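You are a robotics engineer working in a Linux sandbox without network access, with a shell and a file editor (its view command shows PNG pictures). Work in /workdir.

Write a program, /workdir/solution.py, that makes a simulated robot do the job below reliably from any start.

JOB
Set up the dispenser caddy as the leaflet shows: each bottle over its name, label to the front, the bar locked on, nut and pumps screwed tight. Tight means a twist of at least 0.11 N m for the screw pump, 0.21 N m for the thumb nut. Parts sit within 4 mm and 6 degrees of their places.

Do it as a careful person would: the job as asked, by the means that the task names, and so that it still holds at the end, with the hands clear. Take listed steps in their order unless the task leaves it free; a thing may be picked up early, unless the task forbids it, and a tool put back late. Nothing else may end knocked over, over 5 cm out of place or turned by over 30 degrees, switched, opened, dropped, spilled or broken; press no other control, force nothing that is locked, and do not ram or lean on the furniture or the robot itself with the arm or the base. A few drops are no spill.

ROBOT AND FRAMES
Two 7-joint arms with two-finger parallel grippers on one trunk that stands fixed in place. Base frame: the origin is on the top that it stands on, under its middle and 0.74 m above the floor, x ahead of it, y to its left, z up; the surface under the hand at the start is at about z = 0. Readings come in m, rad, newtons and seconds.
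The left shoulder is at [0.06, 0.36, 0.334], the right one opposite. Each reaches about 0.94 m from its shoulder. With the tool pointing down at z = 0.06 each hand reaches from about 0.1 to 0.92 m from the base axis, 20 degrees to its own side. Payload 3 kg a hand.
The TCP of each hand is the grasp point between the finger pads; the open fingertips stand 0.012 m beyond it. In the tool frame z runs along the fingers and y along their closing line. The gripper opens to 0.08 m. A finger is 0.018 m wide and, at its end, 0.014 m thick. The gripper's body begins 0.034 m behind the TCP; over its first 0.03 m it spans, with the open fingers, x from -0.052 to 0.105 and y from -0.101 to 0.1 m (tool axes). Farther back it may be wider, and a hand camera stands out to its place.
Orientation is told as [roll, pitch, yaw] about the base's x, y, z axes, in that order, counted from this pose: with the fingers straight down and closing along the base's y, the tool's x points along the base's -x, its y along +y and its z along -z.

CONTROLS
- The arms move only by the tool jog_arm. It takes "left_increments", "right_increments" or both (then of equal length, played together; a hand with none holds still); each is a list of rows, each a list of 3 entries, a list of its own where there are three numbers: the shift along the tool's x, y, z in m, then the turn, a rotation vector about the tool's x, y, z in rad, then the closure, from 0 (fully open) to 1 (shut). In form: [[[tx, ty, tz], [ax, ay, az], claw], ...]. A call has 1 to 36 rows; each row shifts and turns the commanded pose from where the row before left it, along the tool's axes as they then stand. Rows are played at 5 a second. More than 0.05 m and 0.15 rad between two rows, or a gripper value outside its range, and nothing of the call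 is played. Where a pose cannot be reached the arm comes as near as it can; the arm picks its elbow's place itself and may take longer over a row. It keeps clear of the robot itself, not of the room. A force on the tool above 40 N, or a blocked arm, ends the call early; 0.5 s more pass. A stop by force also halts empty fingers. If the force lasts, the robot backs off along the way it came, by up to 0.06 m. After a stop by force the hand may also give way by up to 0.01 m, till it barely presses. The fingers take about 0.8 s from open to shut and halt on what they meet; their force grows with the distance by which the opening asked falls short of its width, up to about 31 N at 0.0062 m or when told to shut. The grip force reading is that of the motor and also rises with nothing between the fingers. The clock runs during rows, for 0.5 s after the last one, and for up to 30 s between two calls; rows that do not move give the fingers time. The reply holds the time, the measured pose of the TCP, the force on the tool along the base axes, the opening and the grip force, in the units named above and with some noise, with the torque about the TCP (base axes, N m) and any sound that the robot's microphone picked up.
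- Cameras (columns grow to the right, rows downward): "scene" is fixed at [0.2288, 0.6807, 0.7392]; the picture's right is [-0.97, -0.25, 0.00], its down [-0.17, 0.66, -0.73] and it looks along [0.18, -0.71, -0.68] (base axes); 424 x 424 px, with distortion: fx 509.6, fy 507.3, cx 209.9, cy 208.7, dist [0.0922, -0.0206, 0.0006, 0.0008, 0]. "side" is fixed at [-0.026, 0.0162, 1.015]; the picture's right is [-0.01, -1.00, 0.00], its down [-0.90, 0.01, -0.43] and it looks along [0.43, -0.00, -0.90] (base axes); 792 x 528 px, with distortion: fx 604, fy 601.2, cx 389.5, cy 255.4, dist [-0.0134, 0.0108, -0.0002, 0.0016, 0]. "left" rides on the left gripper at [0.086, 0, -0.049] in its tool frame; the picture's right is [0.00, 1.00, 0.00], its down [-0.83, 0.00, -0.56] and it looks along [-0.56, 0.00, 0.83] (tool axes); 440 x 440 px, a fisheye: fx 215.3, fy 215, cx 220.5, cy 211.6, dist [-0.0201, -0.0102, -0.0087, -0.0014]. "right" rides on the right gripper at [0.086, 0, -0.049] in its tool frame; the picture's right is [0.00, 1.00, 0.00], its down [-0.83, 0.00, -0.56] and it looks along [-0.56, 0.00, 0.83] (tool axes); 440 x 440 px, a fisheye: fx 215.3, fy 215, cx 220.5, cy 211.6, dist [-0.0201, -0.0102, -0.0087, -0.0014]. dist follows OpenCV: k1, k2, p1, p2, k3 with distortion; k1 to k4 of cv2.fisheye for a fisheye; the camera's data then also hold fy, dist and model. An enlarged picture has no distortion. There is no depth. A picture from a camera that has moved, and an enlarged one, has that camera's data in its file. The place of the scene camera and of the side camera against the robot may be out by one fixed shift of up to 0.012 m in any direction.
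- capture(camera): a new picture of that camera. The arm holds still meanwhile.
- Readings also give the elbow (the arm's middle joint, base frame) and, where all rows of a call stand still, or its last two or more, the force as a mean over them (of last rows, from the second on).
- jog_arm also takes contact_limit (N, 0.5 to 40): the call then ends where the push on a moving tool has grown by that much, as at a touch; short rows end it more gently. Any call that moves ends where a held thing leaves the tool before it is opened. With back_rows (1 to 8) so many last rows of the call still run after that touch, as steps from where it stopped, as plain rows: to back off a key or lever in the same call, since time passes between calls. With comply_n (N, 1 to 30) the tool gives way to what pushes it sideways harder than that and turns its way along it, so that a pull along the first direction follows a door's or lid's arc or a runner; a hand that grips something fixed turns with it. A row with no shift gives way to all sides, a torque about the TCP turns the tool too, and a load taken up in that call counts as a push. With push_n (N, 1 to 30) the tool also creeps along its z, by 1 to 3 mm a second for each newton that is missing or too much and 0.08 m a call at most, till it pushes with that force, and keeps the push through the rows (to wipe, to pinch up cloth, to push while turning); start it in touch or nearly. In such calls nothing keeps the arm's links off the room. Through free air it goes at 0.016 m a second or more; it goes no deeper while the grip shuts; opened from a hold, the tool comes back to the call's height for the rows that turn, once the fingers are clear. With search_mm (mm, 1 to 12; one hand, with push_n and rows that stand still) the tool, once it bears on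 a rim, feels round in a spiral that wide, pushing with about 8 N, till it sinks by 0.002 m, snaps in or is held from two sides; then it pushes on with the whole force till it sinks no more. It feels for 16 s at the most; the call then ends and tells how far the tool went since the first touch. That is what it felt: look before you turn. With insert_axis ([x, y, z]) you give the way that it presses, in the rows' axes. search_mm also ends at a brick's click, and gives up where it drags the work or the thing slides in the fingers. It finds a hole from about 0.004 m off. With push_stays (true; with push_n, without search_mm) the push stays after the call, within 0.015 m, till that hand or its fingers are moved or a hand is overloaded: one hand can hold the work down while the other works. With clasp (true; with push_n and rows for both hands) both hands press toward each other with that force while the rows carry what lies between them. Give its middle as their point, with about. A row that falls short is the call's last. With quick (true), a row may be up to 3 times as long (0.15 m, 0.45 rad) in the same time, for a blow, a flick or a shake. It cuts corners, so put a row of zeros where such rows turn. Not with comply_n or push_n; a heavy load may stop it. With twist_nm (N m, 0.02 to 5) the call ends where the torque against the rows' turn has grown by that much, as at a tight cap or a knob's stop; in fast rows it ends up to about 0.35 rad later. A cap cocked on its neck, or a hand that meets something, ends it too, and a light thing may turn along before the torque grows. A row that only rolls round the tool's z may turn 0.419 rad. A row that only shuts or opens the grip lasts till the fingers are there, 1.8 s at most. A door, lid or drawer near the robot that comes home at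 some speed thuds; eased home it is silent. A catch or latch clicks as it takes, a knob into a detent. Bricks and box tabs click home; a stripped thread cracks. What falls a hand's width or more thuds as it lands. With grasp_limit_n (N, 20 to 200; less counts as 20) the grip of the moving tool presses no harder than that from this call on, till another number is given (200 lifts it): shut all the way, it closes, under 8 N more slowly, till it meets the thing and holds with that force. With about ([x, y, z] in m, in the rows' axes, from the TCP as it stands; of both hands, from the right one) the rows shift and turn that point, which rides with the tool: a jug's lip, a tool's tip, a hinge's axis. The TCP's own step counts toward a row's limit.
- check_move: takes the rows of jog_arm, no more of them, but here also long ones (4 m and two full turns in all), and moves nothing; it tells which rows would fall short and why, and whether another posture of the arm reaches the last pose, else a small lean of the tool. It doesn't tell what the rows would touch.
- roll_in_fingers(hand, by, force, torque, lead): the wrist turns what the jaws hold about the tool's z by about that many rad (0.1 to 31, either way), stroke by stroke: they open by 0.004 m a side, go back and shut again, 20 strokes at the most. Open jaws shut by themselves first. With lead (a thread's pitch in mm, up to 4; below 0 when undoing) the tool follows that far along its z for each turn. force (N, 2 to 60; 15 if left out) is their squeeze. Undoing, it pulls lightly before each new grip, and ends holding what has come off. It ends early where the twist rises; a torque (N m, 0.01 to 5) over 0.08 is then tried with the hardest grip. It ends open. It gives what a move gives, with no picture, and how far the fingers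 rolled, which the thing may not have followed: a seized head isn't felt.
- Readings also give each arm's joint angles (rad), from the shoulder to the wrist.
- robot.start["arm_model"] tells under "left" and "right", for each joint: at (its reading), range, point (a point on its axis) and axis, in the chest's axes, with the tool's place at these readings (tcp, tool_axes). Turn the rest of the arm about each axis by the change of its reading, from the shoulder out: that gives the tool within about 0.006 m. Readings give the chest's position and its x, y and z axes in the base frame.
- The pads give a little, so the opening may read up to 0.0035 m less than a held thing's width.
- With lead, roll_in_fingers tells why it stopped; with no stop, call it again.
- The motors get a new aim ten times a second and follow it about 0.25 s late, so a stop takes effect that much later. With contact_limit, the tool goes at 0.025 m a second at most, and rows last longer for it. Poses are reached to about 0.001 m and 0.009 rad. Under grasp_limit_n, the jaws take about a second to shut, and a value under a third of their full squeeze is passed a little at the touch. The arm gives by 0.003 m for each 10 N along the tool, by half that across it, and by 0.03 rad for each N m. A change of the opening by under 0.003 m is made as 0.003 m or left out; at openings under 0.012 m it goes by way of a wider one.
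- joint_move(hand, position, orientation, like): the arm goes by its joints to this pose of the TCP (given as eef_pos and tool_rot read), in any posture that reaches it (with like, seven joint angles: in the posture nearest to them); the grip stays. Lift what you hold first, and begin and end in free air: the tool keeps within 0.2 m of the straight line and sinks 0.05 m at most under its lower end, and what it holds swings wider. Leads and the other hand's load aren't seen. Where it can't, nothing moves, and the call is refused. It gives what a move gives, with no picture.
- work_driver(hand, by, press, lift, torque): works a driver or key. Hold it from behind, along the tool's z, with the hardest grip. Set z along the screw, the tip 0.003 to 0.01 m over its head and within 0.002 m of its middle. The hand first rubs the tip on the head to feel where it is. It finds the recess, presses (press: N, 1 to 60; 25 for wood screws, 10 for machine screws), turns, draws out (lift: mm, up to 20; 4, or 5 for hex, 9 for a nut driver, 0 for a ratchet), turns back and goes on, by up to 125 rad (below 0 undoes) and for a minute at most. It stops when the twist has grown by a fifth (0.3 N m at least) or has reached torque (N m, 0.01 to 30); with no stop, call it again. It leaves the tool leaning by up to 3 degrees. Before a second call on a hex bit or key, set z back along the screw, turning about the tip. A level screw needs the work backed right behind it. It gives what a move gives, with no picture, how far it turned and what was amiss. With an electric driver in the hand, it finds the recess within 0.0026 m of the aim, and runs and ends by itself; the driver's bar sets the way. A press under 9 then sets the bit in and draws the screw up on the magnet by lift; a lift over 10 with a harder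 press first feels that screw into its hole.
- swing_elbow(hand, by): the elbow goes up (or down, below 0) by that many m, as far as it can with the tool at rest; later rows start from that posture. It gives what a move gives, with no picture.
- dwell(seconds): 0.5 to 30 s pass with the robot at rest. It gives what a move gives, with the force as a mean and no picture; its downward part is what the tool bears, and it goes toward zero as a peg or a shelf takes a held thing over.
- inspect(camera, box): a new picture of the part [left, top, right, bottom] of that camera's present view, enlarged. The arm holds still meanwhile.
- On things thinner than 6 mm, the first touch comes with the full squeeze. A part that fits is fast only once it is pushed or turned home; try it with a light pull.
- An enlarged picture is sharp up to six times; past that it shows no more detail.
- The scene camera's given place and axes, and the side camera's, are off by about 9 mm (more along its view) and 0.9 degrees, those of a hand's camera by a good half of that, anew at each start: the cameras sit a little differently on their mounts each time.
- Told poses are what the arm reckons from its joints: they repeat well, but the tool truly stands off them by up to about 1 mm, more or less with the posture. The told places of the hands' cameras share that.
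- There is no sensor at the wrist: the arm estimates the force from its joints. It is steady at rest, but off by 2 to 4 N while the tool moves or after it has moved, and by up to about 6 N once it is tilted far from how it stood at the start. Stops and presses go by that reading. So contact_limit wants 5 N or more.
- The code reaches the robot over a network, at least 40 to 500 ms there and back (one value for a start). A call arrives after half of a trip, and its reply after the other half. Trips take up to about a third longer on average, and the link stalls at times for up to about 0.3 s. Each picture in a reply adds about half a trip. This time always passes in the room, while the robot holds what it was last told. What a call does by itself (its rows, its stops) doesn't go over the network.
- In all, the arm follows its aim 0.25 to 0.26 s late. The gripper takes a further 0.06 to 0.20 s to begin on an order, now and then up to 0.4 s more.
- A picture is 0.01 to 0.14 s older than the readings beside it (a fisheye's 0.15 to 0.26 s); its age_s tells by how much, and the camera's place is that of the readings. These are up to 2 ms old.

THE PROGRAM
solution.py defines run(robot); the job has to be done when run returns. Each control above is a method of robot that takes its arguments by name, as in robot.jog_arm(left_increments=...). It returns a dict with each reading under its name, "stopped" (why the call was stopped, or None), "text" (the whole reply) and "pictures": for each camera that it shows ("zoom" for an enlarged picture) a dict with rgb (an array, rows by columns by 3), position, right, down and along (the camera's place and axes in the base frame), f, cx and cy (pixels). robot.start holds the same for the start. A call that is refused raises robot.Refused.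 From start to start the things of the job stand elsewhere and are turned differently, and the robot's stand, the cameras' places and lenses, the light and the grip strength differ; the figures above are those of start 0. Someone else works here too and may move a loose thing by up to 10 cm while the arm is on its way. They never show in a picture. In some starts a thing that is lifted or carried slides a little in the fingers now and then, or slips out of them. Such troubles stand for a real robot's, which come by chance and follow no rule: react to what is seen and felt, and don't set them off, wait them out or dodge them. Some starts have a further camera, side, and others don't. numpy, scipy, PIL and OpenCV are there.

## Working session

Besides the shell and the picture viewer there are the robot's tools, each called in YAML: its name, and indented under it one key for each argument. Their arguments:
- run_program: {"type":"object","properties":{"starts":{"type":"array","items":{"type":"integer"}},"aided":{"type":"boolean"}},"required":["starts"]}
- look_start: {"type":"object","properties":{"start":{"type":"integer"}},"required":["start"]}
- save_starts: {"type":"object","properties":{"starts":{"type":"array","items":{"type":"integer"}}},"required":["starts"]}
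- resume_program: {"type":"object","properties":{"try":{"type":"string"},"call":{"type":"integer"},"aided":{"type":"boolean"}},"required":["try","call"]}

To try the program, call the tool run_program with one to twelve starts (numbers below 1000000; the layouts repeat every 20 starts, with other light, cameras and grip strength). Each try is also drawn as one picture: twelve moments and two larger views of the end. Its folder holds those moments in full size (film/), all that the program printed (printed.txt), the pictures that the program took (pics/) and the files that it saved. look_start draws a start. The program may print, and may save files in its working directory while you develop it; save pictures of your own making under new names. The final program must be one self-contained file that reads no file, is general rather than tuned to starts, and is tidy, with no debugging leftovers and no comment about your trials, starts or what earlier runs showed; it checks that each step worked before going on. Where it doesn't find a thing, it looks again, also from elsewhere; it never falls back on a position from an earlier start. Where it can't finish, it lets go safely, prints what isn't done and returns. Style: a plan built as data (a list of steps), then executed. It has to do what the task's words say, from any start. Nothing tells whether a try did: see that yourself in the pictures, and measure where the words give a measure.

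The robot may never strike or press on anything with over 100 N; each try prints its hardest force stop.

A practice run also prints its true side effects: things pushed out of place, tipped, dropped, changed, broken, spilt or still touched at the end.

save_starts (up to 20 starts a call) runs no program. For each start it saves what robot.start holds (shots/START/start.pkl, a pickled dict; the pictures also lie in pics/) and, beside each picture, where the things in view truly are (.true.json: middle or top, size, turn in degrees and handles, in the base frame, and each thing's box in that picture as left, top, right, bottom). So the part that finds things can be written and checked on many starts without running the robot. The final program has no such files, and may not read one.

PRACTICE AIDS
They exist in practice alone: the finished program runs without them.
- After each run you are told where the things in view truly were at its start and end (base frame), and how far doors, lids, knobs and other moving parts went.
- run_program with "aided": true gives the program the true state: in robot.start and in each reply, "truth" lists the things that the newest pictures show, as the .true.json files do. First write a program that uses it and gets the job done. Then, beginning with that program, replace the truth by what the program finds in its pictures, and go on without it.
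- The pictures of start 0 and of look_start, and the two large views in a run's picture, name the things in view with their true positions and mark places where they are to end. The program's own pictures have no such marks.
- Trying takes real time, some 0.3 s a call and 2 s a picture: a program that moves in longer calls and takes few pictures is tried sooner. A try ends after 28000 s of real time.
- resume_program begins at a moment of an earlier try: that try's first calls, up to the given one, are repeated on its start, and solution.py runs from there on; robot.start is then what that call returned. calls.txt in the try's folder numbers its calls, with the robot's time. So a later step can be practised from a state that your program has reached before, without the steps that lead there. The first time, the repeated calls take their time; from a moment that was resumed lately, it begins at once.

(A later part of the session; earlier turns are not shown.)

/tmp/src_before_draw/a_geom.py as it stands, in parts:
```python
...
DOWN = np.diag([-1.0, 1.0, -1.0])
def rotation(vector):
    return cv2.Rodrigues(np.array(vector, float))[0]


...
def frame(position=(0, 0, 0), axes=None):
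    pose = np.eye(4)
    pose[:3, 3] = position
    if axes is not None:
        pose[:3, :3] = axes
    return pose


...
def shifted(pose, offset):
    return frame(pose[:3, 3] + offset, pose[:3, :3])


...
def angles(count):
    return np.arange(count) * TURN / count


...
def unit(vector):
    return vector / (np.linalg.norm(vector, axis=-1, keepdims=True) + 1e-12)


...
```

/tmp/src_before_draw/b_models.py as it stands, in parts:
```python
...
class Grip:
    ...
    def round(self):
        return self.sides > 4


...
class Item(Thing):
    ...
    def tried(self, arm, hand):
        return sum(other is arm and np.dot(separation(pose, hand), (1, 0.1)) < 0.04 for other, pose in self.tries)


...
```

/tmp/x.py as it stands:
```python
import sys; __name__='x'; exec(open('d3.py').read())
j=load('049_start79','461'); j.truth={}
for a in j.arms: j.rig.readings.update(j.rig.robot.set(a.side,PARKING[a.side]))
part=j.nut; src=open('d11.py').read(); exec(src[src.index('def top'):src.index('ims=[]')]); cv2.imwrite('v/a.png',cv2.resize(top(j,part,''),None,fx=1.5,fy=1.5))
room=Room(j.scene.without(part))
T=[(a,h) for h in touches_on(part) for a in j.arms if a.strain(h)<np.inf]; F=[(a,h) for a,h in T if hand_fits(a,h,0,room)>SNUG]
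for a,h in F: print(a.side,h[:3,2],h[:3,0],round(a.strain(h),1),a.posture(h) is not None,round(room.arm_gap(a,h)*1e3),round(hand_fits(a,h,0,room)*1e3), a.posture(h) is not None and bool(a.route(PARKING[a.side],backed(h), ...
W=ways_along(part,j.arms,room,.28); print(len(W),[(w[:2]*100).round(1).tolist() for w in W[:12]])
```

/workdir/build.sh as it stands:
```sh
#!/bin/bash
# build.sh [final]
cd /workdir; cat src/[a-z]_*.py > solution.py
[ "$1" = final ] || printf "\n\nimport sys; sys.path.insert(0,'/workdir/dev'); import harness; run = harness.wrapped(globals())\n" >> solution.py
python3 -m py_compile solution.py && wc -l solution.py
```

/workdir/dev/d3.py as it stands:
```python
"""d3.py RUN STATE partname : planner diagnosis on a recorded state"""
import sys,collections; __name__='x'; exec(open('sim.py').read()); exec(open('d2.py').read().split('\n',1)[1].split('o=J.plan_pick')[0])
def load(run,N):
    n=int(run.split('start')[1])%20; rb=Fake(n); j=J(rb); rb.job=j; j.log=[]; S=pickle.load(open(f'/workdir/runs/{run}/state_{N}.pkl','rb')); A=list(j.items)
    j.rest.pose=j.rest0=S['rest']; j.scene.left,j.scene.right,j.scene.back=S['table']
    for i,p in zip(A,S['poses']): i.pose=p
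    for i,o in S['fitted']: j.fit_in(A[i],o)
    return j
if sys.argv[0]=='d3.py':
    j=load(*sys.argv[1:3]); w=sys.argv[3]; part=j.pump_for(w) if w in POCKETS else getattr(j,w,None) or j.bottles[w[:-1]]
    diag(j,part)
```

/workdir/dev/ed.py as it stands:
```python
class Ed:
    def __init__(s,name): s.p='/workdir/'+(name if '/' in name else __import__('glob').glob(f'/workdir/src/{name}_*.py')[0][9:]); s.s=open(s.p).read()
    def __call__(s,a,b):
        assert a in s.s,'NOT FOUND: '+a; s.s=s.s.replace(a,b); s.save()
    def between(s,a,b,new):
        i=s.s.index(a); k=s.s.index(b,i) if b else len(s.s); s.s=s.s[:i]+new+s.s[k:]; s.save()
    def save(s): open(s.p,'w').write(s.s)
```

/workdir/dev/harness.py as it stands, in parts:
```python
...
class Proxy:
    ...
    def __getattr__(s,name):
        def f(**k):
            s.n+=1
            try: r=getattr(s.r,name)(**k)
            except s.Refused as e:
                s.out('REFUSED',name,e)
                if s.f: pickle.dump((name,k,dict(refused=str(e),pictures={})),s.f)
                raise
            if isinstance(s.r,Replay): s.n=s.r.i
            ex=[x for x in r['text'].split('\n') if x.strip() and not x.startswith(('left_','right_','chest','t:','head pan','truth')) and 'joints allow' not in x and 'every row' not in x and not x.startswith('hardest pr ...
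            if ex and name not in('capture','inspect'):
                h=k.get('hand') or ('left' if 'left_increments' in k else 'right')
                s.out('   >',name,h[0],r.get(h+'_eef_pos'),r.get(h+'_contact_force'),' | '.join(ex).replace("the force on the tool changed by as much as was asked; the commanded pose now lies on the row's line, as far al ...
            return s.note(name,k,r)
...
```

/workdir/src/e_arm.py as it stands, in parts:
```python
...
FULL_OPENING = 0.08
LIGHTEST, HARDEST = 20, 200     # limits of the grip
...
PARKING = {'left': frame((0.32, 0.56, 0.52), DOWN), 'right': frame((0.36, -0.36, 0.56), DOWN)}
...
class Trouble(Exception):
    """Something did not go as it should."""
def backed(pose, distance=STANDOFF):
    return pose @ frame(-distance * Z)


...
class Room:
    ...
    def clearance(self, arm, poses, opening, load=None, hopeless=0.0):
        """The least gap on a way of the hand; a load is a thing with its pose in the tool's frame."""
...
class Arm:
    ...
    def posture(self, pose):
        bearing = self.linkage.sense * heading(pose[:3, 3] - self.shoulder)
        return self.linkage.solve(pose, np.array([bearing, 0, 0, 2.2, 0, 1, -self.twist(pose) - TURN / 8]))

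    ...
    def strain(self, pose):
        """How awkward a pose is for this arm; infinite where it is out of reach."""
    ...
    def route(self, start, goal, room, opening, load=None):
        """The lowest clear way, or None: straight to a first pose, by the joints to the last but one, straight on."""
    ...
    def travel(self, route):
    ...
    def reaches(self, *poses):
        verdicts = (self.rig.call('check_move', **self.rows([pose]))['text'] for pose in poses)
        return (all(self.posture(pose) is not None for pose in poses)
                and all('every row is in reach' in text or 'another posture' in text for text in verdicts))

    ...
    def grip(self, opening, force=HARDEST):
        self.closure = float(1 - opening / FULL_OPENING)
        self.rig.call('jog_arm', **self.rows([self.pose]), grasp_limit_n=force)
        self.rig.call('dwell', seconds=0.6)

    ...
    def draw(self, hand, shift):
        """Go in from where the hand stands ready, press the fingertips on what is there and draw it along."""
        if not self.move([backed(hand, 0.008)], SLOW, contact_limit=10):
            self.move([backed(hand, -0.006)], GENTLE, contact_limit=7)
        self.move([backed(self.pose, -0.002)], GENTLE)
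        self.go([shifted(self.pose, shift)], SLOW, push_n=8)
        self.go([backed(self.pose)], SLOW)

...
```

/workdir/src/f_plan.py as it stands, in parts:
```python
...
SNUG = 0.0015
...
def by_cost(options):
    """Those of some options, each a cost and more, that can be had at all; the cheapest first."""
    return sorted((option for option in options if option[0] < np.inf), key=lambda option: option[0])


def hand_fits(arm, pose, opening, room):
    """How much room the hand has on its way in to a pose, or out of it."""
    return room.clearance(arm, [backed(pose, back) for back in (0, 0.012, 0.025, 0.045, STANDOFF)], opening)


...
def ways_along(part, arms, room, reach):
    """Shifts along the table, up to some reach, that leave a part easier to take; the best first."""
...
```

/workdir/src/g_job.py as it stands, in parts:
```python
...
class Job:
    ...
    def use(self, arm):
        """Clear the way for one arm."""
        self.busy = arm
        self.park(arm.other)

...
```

View /workdir/dev/v/a.png

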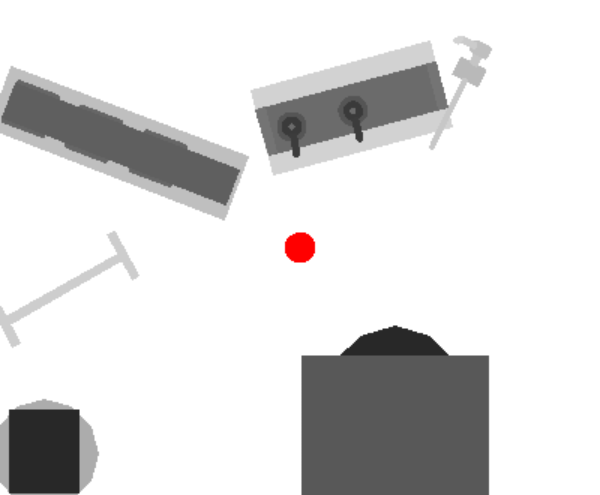

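```bash
cd /workdir/dev && export OMP_NUM_THREADS=1 && cat > /tmp/e.py <<'EOF'
from ed import Ed
f=Ed('f')
f('''    """Poses of the hand in which its shut fingertips rest on top of a part: at its middle, or as far out as can be."""
    skin''','''    """Spots all over the top of a part, with the hand's pose and opening as both fingertips or one rest on them."""
    skin''')
f.between('''    for yaw, lean in itertools.product(angles(24), np.linspace(-1, 1, 11)):''','''def way_to_place''','''    spots += 0.005 * unit(spots[0] - np.array(spots))
    for yaw, lean, side in itertools.product(angles(24), np.linspace(-1, 1, 11), (0, -1, 1)):
        axes = rotation(yaw * Z) @ rotation(lean * Y) @ DOWN
        tip = axes @ (-0.009 * np.sign(round(axes[2, 0], 3)), side * (FULL_OPENING / 2 + 0.007), 0.012)
        for spot in spots:
            yield spot, frame(spot - tip, axes), abs(side) * FULL_OPENING


''')
f('''    spots += 0.005 * unit(spots[0] - np.array(spots))''','''    spots = [spot + 0.005 * unit(spots[0] - spot) for spot in spots]''')
g=Ed('g')
g.between('''        touches = [(arm.strain(hand) + 20''','''        raise Trouble(f'there is no way to take the {part.name} and put''','''        touches = by_cost((arm.strain(hand) + 20 * np.linalg.norm(spot - part.middle) + 10 * opening
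                           + part.tried(arm, hand), arm, hand, opening)
                          for spot, hand, opening in touches_on(part) for arm in self.arms)
        touches = ((arm, hand, opening) for _, arm, hand, opening in touches
                   if hand_fits(arm, hand, opening, room) > SNUG and arm.posture(hand) is not None
                   and arm.route(PARKING[arm.side], backed(hand), whole, opening) and arm.reaches(hand))
        shifts = ways_along(part, self.arms, room, reach)
        for shift, (arm, hand, opening) in itertools.product(shifts, itertools.islice(touches, 60)):
            end = shifted(hand, shift)
            if room.clearance(arm, between(hand, end, 0.015, 1) + [backed(end)], opening) > SNUG:
                self.use(arm)
                if arm.reaches(hand, end, backed(end)):
                    part.tries.append((arm, hand))
                    arm.grip(opening, LIGHTEST)
                    self.travel(arm, backed(hand))
                    arm.draw(hand, shift)
                    part.pose = shifted(part.pose, shift)
                    return
''')
g(''' and arm.route(PARKING[arm.side], backed(hand), whole, opening) and arm.reaches(hand))''',''' and arm.route(PARKING[arm.side], backed(hand), whole, opening))''')
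EOF
PYTHONPATH=. python3 /tmp/e.py; sed -i 's/T=\[(a,h) for h in touches_on(part)/T=[(a,h,o) for _,h,o in touches_on(part)/; s/F=\[(a,h) for a,h in T if hand_fits(a,h,0,room)/F=[(a,h) for a,h,o in T if hand_fits(a,h,o,room)/' /tmp/x.py d11.py;  sed -i 's/hand_fits(a,h,0,room)\*1e3/hand_fits(a,h,.08,room)*1e3/' /tmp/x.py; python3 /tmp/x.py | cut -c1-120| tail -30
```

```text
left [-0.39  0.   -0.92] [-0.92  0.    0.39] 3.9 True 14 5 False
left [-0.19 -0.05 -0.98] [-0.95 -0.25  0.2 ] 4.1 True 10 6 True
left [-0.19 -0.05 -0.98] [-0.95 -0.25  0.2 ] 3.3 True 16 2 True
left [-0.19 -0.05 -0.98] [-0.95 -0.25  0.2 ] 4.8 True 7 2 False
right [-0.28 -0.49 -0.83] [-0.41 -0.71  0.56] 3.0 False 26 3 False
left [-0.28 -0.49 -0.83] [ 0.41  0.71 -0.56] 1.9 True 36 3 True
right [-0.28 -0.49 -0.83] [ 0.41  0.71 -0.56] 4.3 False 26 3 False
left [-0.19 -0.34 -0.92] [ 0.46  0.8  -0.39] 2.2 True 20 13 True
41 [[-7.0, 16.1], [10.8, -25.0], [-8.9, 20.5], [5.8, -26.6], [-9.6, 13.8], [-12.3, 17.8], [4.7, -21.9], [-6.8, 9.9], [0.
```

```bash
cd /workdir && echo "049_start79 461 1" > dev/resume.txt && sed -i "s/ and 'another posture' not in x\]/ and 'another posture' not in x and not(name=='check_move' and s.n%8)]/" dev/harness.py && ./build.sh
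```

```text
2281 solution.py
```

resume_program:
  try: "049_start79"
  call: 461
  aided: true

```text
start 79: the program ran to its end; ended at 1813 s after 542 calls; force stops 0; side effects: none; picture: runs/050_start79/film.png
truly, at the start (base frame, m): dispenser caddy middle [0.35, -0.019, 0.059], turned -111.0 degrees; shampoo bottle middle [0.265, 0.422, 0.056], turned 102.0 degrees; conditioner bottle middle [0.158, 0.201, 0.056], turned -71.0 degrees; body wash bottle middle [0.393, 0.194, 0.056], turned -122.0 degrees; locking bar middle [0.165, -0.014, 0.015], turned -61.0 degrees; screw pump middle [0.327, -0.256, 0.076], turned -83.0 degrees; screw pump middle [0.344, -0.319, 0.076], turned -75.0 degrees; screw pump middle [0.371, -0.416, 0.011], turned 63.0 degrees; thumb nut middle [0.211, -0.263, 0.011], turned -102.0 degrees; leaflet middle [0.572, 0.0, 0.133], turned -90.0 degrees; pump stand middle [0.353, -0.316, 0.047], turned -75.0 degrees
truly, at the end (base frame, m): dispenser caddy middle [0.32, -0.076, 0.059], turned -110.0 degrees; shampoo bottle middle [0.354, 0.013, 0.064], turned -110.0 degrees; conditioner bottle middle [0.329, -0.052, 0.064], turned -110.0 degrees; body wash bottle middle [0.305, -0.117, 0.064], turned -110.0 degrees; locking bar middle [0.32, -0.079, 0.101], turned -111.0 degrees; screw pump middle [0.327, -0.256, 0.076], turned -83.0 degrees; screw pump middle [0.344, -0.319, 0.076], turned -75.0 degrees; screw pump middle [0.371, -0.416, 0.011], turned 63.0 degrees; thumb nut middle [0.281, -0.181, 0.115], turned -172.0 degrees
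```

```bash
cd /workdir && ls && wc -l src/*.py && ls runs | tail -5 && grep -v check_move runs/050_start79/log.txt | tail -80 | cut -c1-200
```

```text
__pycache__
build.sh
dev
dump.py
old
pics
runs
shots
solution.py
src
start0
v
   278 src/a_geom.py
   206 src/b_models.py
   317 src/c_vision.py
   252 src/d_find.py
   370 src/e_arm.py
   273 src/f_plan.py
   582 src/g_job.py
  2278 total
049_start87
049_start90
049_start94
049_start97
050_start79
[ 227  1262  593] TURN nut left 3.14 6.27
[ 235  1277  602]  refit caddy s0.5 m0.69 o0.75 d [-0.5 -0.2  0. ] [0.  0.  0.1] [318.6 -75.9  -0. ] y-110 t0.0 err[-0.4  0.1  1. ] dy1 T0
[ 235  1277  602]  refit nut s0.3 m0.94 o0.60 d [-0.2 -0.3  0.1] [0. 0. 0.] [ 279.2 -181.1  110.8] y100 t0.0 err[ 0.2 -1.1  0.3] dy-102 T0
[ 247  1304  638]  refit caddy s0.5 m0.71 o0.72 d [0.7 0.2 0. ] [0.  0.  0.1] [319.4 -75.8  -0. ] y-110 t0.0 err[0.4 0.2 1. ] dy1 T0
[ 247  1304  638]  refit nut s0.3 m0.90 o0.59 d [-0.  -0.1  0.1] [0. 0. 0.] [ 280.3 -180.8  110.3] y-81 t0.0 err[ 1.3 -0.8 -0.2] dy-102 T0
[ 249  1304  640] TURN nut left 3.14 9.41
[ 257  1318  649]  refit caddy s0.5 m0.69 o0.74 d [-0.5 -0.4  0. ] [ 0.   0.  -0.2] [318.9 -76.1  -0. ] y-111 t0.0 err[-0.1 -0.1  1. ] dy0 T0
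[ 257  1318  649]  refit nut s0.3 m0.95 o0.64 d [-0.2 -0.1 -0.1] [0. 0. 0.] [ 279.3 -181.1  110.3] y-81 t0.0 err[ 0.3 -1.1 -0.2] dy-102 T0
[ 269  1344  679]  refit caddy s0.5 m0.70 o0.72 d [0.4 0.4 0. ] [0.  0.  0.3] [319.2 -75.7  -0. ] y-110 t0.0 err[0.2 0.3 1. ] dy1 T0
[ 269  1344  679]  refit nut s0.3 m0.92 o0.60 d [-0.1 -0.   0.1] [0. 0. 0.] [ 280.3 -180.8  109.7] y100 t0.0 err[1.3 0.2 0.2] dy-101 T0
[ 271  1344  681] TURN nut left 3.14 12.55
[ 279  1358  690]  refit caddy s0.5 m0.70 o0.74 d [-0.1 -0.6  0. ] [ 0.   0.  -0.3] [319.1 -76.4  -0. ] y-111 t0.0 err[ 0.1 -0.4  1. ] dy0 T0
[ 279  1358  690]  refit nut s0.3 m0.97 o0.64 d [-0.4 -0.1 -0.7] [0. 0. 0.] [ 279.4 -181.3  109. ] y99 t0.0 err[ 0.4 -0.3 -0.5] dy-102 T0
[ 291  1385  718]  refit caddy s0.5 m0.71 o0.69 d [0.4 0.6 0. ] [0.  0.  0.4] [319.5 -75.7  -0. ] y-110 t0.0 err[0.5 0.3 1. ] dy1 T0
[ 291  1385  718]  refit nut s0.2 m0.92 o0.62 d [-0.1 -0.   0.5] [0. 0. 0.] [ 280.8 -180.9  109.2] y-80 t0.0 err[0.8 0.1 0.7] dy-101 T0
[ 293  1385  720] TURN nut left 3.14 15.69
[ 301  1399  729]  refit caddy s0.5 m0.68 o0.73 d [-0.2 -0.6  0. ] [ 0.   0.  -0.5] [319.3 -76.3  -0. ] y-111 t0.0 err[ 0.3 -0.3  1. ] dy0 T0
[ 301  1399  729]  refit nut s0.3 m0.95 o0.63 d [-0.3 -0.  -0.3] [0. 0. 0.] [ 279.6 -181.2  108.9] y-81 t0.0 err[-0.4 -0.2  0.4] dy-102 T0
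[ 313  1426  759]  refit caddy s0.5 m0.69 o0.71 d [0.1 0.6 0. ] [0.  0.  0.5] [319.4 -75.7  -0. ] y-110 t0.0 err[0.4 0.3 1. ] dy1 T0
[ 313  1426  759]  refit nut s0.2 m0.92 o0.58 d [ 0.1 -0.  -0. ] [0. 0. 0.] [ 280.9 -180.9  108.1] y100 t0.0 err[ 0.9  0.1 -0.4] dy-101 T0
[ 315  1426  760] TURN nut left 3.14 18.83
[ 323  1440  769]  refit caddy s0.5 m0.69 o0.74 d [-0.  -0.6  0. ] [ 0.   0.  -0.4] [319.3 -76.3  -0. ] y-111 t0.0 err[ 0.3 -0.3  1. ] dy0 T0
[ 323  1440  770]  refit nut s0.3 m0.95 o0.59 d [-0.1 -0.1  0.1] [0. 0. 0.] [ 280.  -181.4  108.2] y100 t0.0 err[ 0.  -0.4 -0.3] dy-101 T0
[ 335  1466  809]  refit caddy s0.5 m0.69 o0.73 d [0.2 0.5 0. ] [0.  0.  0.3] [319.6 -75.8  -0. ] y-110 t0.0 err[0.6 0.2 1. ] dy1 T0
[ 335  1466  809]  refit nut s0.2 m0.93 o0.61 d [-0.   0.   0.1] [0. 0. 0.] [ 280.9 -180.9  107.4] y-80 t0.0 err[ 0.9  0.1 -0.1] dy-101 T0
[ 337  1466  810] TURN nut left 3.14 21.97
[ 345  1480  819]  refit caddy s0.5 m0.69 o0.77 d [-0.4 -0.5  0. ] [ 0.   0.  -0.2] [319.1 -76.3  -0. ] y-110 t0.0 err[ 0.1 -0.3  1. ] dy1 T0
[ 345  1480  820]  refit nut s0.3 m0.96 o0.63 d [-0.3 -0.  -0.4] [0. 0. 0.] [ 279.8 -181.3  107. ] y-80 t0.0 err[-0.2 -0.3 -0.5] dy-101 T0
[ 357  1506  852]  refit caddy s0.5 m0.70 o0.72 d [0.3 0.6 0. ] [0.  0.  0.3] [319.5 -75.7  -0. ] y-110 t0.0 err[-0.5  0.3  1. ] dy1 T0
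[ 357  1506  852]  refit nut s0.2 m0.92 o0.58 d [-0.  -0.1  0.2] [0. 0. 0.] [ 280.9 -181.   106.5] y100 t0.0 err[0.9 0.  0. ] dy-100 T0
[ 359  1506  853] TURN nut left 3.14 25.1
[ 367  1520  863]  refit caddy s0.5 m0.68 o0.78 d [-0.2 -0.7  0. ] [ 0.   0.  -0.2] [319.2 -76.4  -0. ] y-110 t0.0 err[-0.8 -0.4  1. ] dy1 T0
[ 367  1520  863]  refit nut s0.2 m0.95 o0.61 d [-0.4  0.1  0. ] [ 0.   0.  -4.7] [ 280.  -181.4  106.5] y95 t0.0 err[ 0.  -0.4  0. ] dy-105 T0
[ 377  1545  894]  refit caddy s0.4 m0.67 o0.72 d [0.4 0.2 0. ] [0.  0.  0.3] [319.7 -76.2  -0. ] y-110 t0.0 err[-0.3 -0.2  1. ] dy1 T0
[ 377  1545  895]  refit nut s0.2 m0.94 o0.62 d [-0.   0.   0.3] [0. 0. 0.] [ 281.4 -181.5  106.2] y-84 t0.0 err[ 1.4 -0.5 -0.3] dy-105 T0
[ 379  1545  897] TURN nut left 3.14 28.24
[ 387  1559  906]  refit caddy s0.5 m0.69 o0.76 d [-0.5  0.1  0. ] [ 0.   0.  -0.3] [319.2 -76.2  -0. ] y-110 t0.0 err[-0.8 -0.2  1. ] dy1 T0
[ 387  1559  906]  refit nut s0.2 m0.95 o0.55 d [-0.3 -0.1 -0.4] [0. 0. 0.] [ 280.2 -181.4  105.8] y-84 t0.0 err[ 0.2 -0.4 -0.7] dy-105 T0
[ 397  1583  947]  refit caddy s0.5 m0.68 o0.71 d [0.3 0.3 0. ] [0.  0.  0.2] [319.5 -75.8  -0. ] y-110 t0.0 err[-0.5  0.2  1. ] dy-0 T0
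[ 397  1583  947]  refit nut s0.2 m0.93 o0.61 d [-0.   0.   0.2] [0. 0. 0.] [ 281.1 -181.   105.2] y96 t0.0 err[ 0.1 -0.  -0.3] dy-104 T0
[ 399  1583  948] TURN nut left 3.14 31.38
[ 407  1597  958]  refit caddy s0.5 m0.69 o0.75 d [-0.  -0.4  0. ] [ 0.   0.  -0.1] [319.4 -76.2  -0. ] y-110 t0.0 err[-0.6 -0.2  1. ] dy-0 T0
[ 407  1597  958]  refit nut s0.2 m0.96 o0.63 d [-0.3  0.  -0.3] [0. 0. 0.] [ 280.6 -181.4  104.9] y96 t0.0 err[-0.4 -0.4 -0.6] dy-104 T0
[ 413  1607  985]    > jog_arm l [0.2803, -0.181, 0.1196] [1.3, 1.3, -1.3] stopped in row 23 (left hand): the torque grew by the amount asked; the commanded pose is now the measured one
[ 419  1623  994]  refit caddy s0.6 m0.78 o0.76 d [-0.1  0.   0. ] [0. 0. 0.] [319.4 -76.2  -0. ] y-110 t0.0 err[-0.6 -0.2  1. ] dy-0 T0
[ 419  1623  994]  refit nut s0.3 m0.94 o0.63 d [-0.2  0.5 -0.3] [0. 0. 0.] [ 280.7 -180.8  104.2] y-15 t0.0 err[-0.3  0.2 -1.3] dy-104 T0
[ 421  1623  995] TURN nut left 0.35 33.32
[ 429  1635 1003]  refit caddy s0.5 m0.68 o0.75 d [ 0.2 -0.3  0. ] [0.  0.  0.2] [319.6 -76.5  -0. ] y-110 t0.0 err[-0.4 -0.5  1. ] dy0 T0
[ 429  1635 1003]  refit nut s0.2 m0.96 o0.55 d [-0.2 -0.1 -0.1] [0. 0. 0.] [ 281.2 -181.8  104.2] y-15 t0.0 err[ 0.2 -0.8 -1.3] dy-104 T0
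[ 441  1658 1032]  refit caddy s0.6 m0.71 o0.74 d [0.2 0.3 0. ] [ 0.   0.  -0.2] [319.8 -76.2  -0. ] y-110 t0.0 err[-0.2 -0.2  1. ] dy-0 T0
[ 441  1658 1032]  refit nut s0.3 m0.96 o0.60 d [-0.2 -0.1  0.4] [0. 0. 0.] [ 281.  -181.5  104.4] y-35 t0.0 err[ 0.  -0.5 -1.1] dy-103 T0
[ 443  1658 1034] TURN nut left 3.14 33.67
[ 449  1665 1039]  refit caddy s0.6 m0.70 o0.75 d [-0.4  0.   0. ] [0.  0.  0.2] [319.4 -76.2  -0. ] y-110 t0.0 err[-0.6 -0.2  1. ] dy0 T0
[ 449  1665 1039]  refit nut s0.3 m0.96 o0.59 d [-0.3 -0.1  0.1] [0. 0. 0.] [ 280.8 -181.6  104.6] y-35 t0.0 err[-0.2 -0.6 -0.9] dy-103 T0
[ 459  1688 1074]  refit caddy s0.4 m0.67 o0.69 d [0.7 0.  0. ] [0. 0. 0.] [320.1 -76.2  -0. ] y-110 t0.0 err[ 0.1 -0.2  1. ] dy0 T0
[ 459  1688 1075]  refit nut s0.2 m0.93 o0.70 d [-0.   0.1  0.6] [0. 0. 0.] [ 281.8 -181.4  104.1] y145 t0.0 err[ 0.8 -0.4 -0.4] dy-102 T0
[ 461  1688 1076] TURN nut left 0.79 36.81
[ 468  1699 1082]  refit caddy s0.6 m0.76 o0.77 d [-0.2  0.6  0. ] [ 0.   0.  -0.1] [319.9 -75.6  -0. ] y-110 t0.0 err[-0.1  0.4  1. ] dy-0 T0
[ 468  1699 1083]  refit nut s0.3 m0.91 o0.62 d [ 0. -0. -0.] [0. 0. 0.] [ 281.5 -180.8  104.1] y145 t0.0 err[ 0.5  0.2 -0.4] dy-102 T0
[ 480  1720 1105]  refit caddy s0.5 m0.67 o0.73 d [ 0.6 -0.7  0. ] [ 0.   0.  -0.1] [320.4 -76.2  -0. ] y-110 t0.0 err[ 0.4 -0.2  1. ] dy-0 T0
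[ 480  1720 1105]  refit nut s0.2 m0.91 o0.61 d [-0.   0.2  0.2] [0. 0. 0.] [ 281.9 -181.2  104.2] y100 t0.0 err[ 0.9 -0.2 -0.3] dy-103 T0
[ 482  1720 1106] TURN nut left 0.35 37.6
[ 488  1727 1112]  refit caddy s0.5 m0.69 o0.70 d [-0.1  0.1  0. ] [0. 0. 0.] [320.3 -76.2  -0. ] y-110 t0.0 err[ 0.3 -0.2  1. ] dy-0 T0
[ 488  1727 1112]  refit nut s0.2 m0.92 o0.62 d [ 0.1  0.2 -0.2] [0. 0. 0.] [ 282.  -181.2  104. ] y100 t0.0 err[ 1.  -0.2 -0.5] dy-103 T0
[ 494  1738 1130]    > jog_arm l [0.2816, -0.1809, 0.1186] [0.9, 2.5, -1.0] stopped in row 14 (left hand): the torque grew by the amount asked; the commanded pose is now the measured one
[ 500  1750 1137]  refit caddy s0.5 m0.68 o0.71 d [-0.  -0.2  0. ] [0.  0.  0.1] [320.3 -76.4  -0. ] y-110 t0.0 err[ 0.3 -0.4  1. ] dy0 T0
[ 500  1750 1137]  refit nut s0.2 m0.91 o0.64 d [0.1 0.2 0.2] [0. 0. 0.] [ 282.1 -181.5  104.1] y87 t0.0 err[ 1.1 -0.5 -0.4] dy-104 T0
[ 502  1750 1138] TURN nut left 0.35 37.81
[ 508  1758 1143]  refit caddy s0.5 m0.72 o0.74 d [-0.3  0.7  0. ] [0. 0. 0.] [320.1 -75.7  -0. ] y-110 t0.0 err[0.1 0.3 1. ] dy0 T0
[ 508  1758 1143]  refit nut s0.2 m0.91 o0.65 d [ 0.1  0.1 -0.1] [0. 0. 0.] [ 281.9 -180.9  104. ] y87 t0.0 err[ 0.9  0.1 -0.5] dy-104 T0
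[ 512  1766 1154]    > jog_arm l [0.2819, -0.1808, 0.1185] [1.4, 1.6, -0.4] stopped in row 4 (left hand): the torque grew by the amount asked; the commanded pose is now the measured one
[ 518  1775 1162]  refit caddy s0.5 m0.72 o0.77 d [0.1 0.1 0. ] [0.  0.  0.1] [320.2 -75.6  -0. ] y-110 t0.0 err[0.2 0.4 1. ] dy0 T0
[ 518  1775 1163]  refit nut s0.2 m0.91 o0.59 d [ 0.  -0.1  0.1] [0. 0. 0.] [ 282.1 -181.   104.1] y86 t0.0 err[ 1.1 -0.  -0.4] dy-103 T0
[ 520  1775 1163] TURN nut left 0.45 37.83
[ 526  1782 1168]  refit caddy s0.5 m0.70 o0.76 d [0.1 0.3 0. ] [0.  0.  0.1] [320.2 -75.4  -0. ] y-110 t0.0 err[0.2 0.6 1. ] dy0 T0
[ 526  1782 1169]  refit nut s0.2 m0.92 o0.60 d [ 0.  -0.1  0. ] [0. 0. 0.] [ 282.3 -180.8  104.1] y86 t0.0 err[ 1.3  0.2 -0.4] dy-103 T0
[ 538  1802 1190]  refit caddy s0.5 m0.69 o0.69 d [ 0.3 -0.7  0. ] [ 0.   0.  -0.3] [320.6 -76.1  -0. ] y-110 t0.0 err[ 0.6 -0.1  1. ] dy-0 T0
[ 538  1802 1190]  refit nut s0.2 m0.92 o0.62 d [ 0.1 -0.1 -0.2] [0. 0. 0.] [ 282.2 -181.3  103.9] y61 t0.0 err[ 1.2 -0.3 -0.6] dy-127 T0
[ 538  1802 1190] ## done: screw the nut tight
[ 542  1813 1196] END
```

```bash
cd /workdir; cat build.sh
```

```text
#!/bin/bash
# build.sh [final]
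cd /workdir; cat src/[a-z]_*.py > solution.py
[ "$1" = final ] || printf "\n\nimport sys; sys.path.insert(0,'/workdir/dev'); import harness; run = harness.wrapped(globals())\n" >> solution.py
python3 -m py_compile solution.py && wc -l solution.py
```

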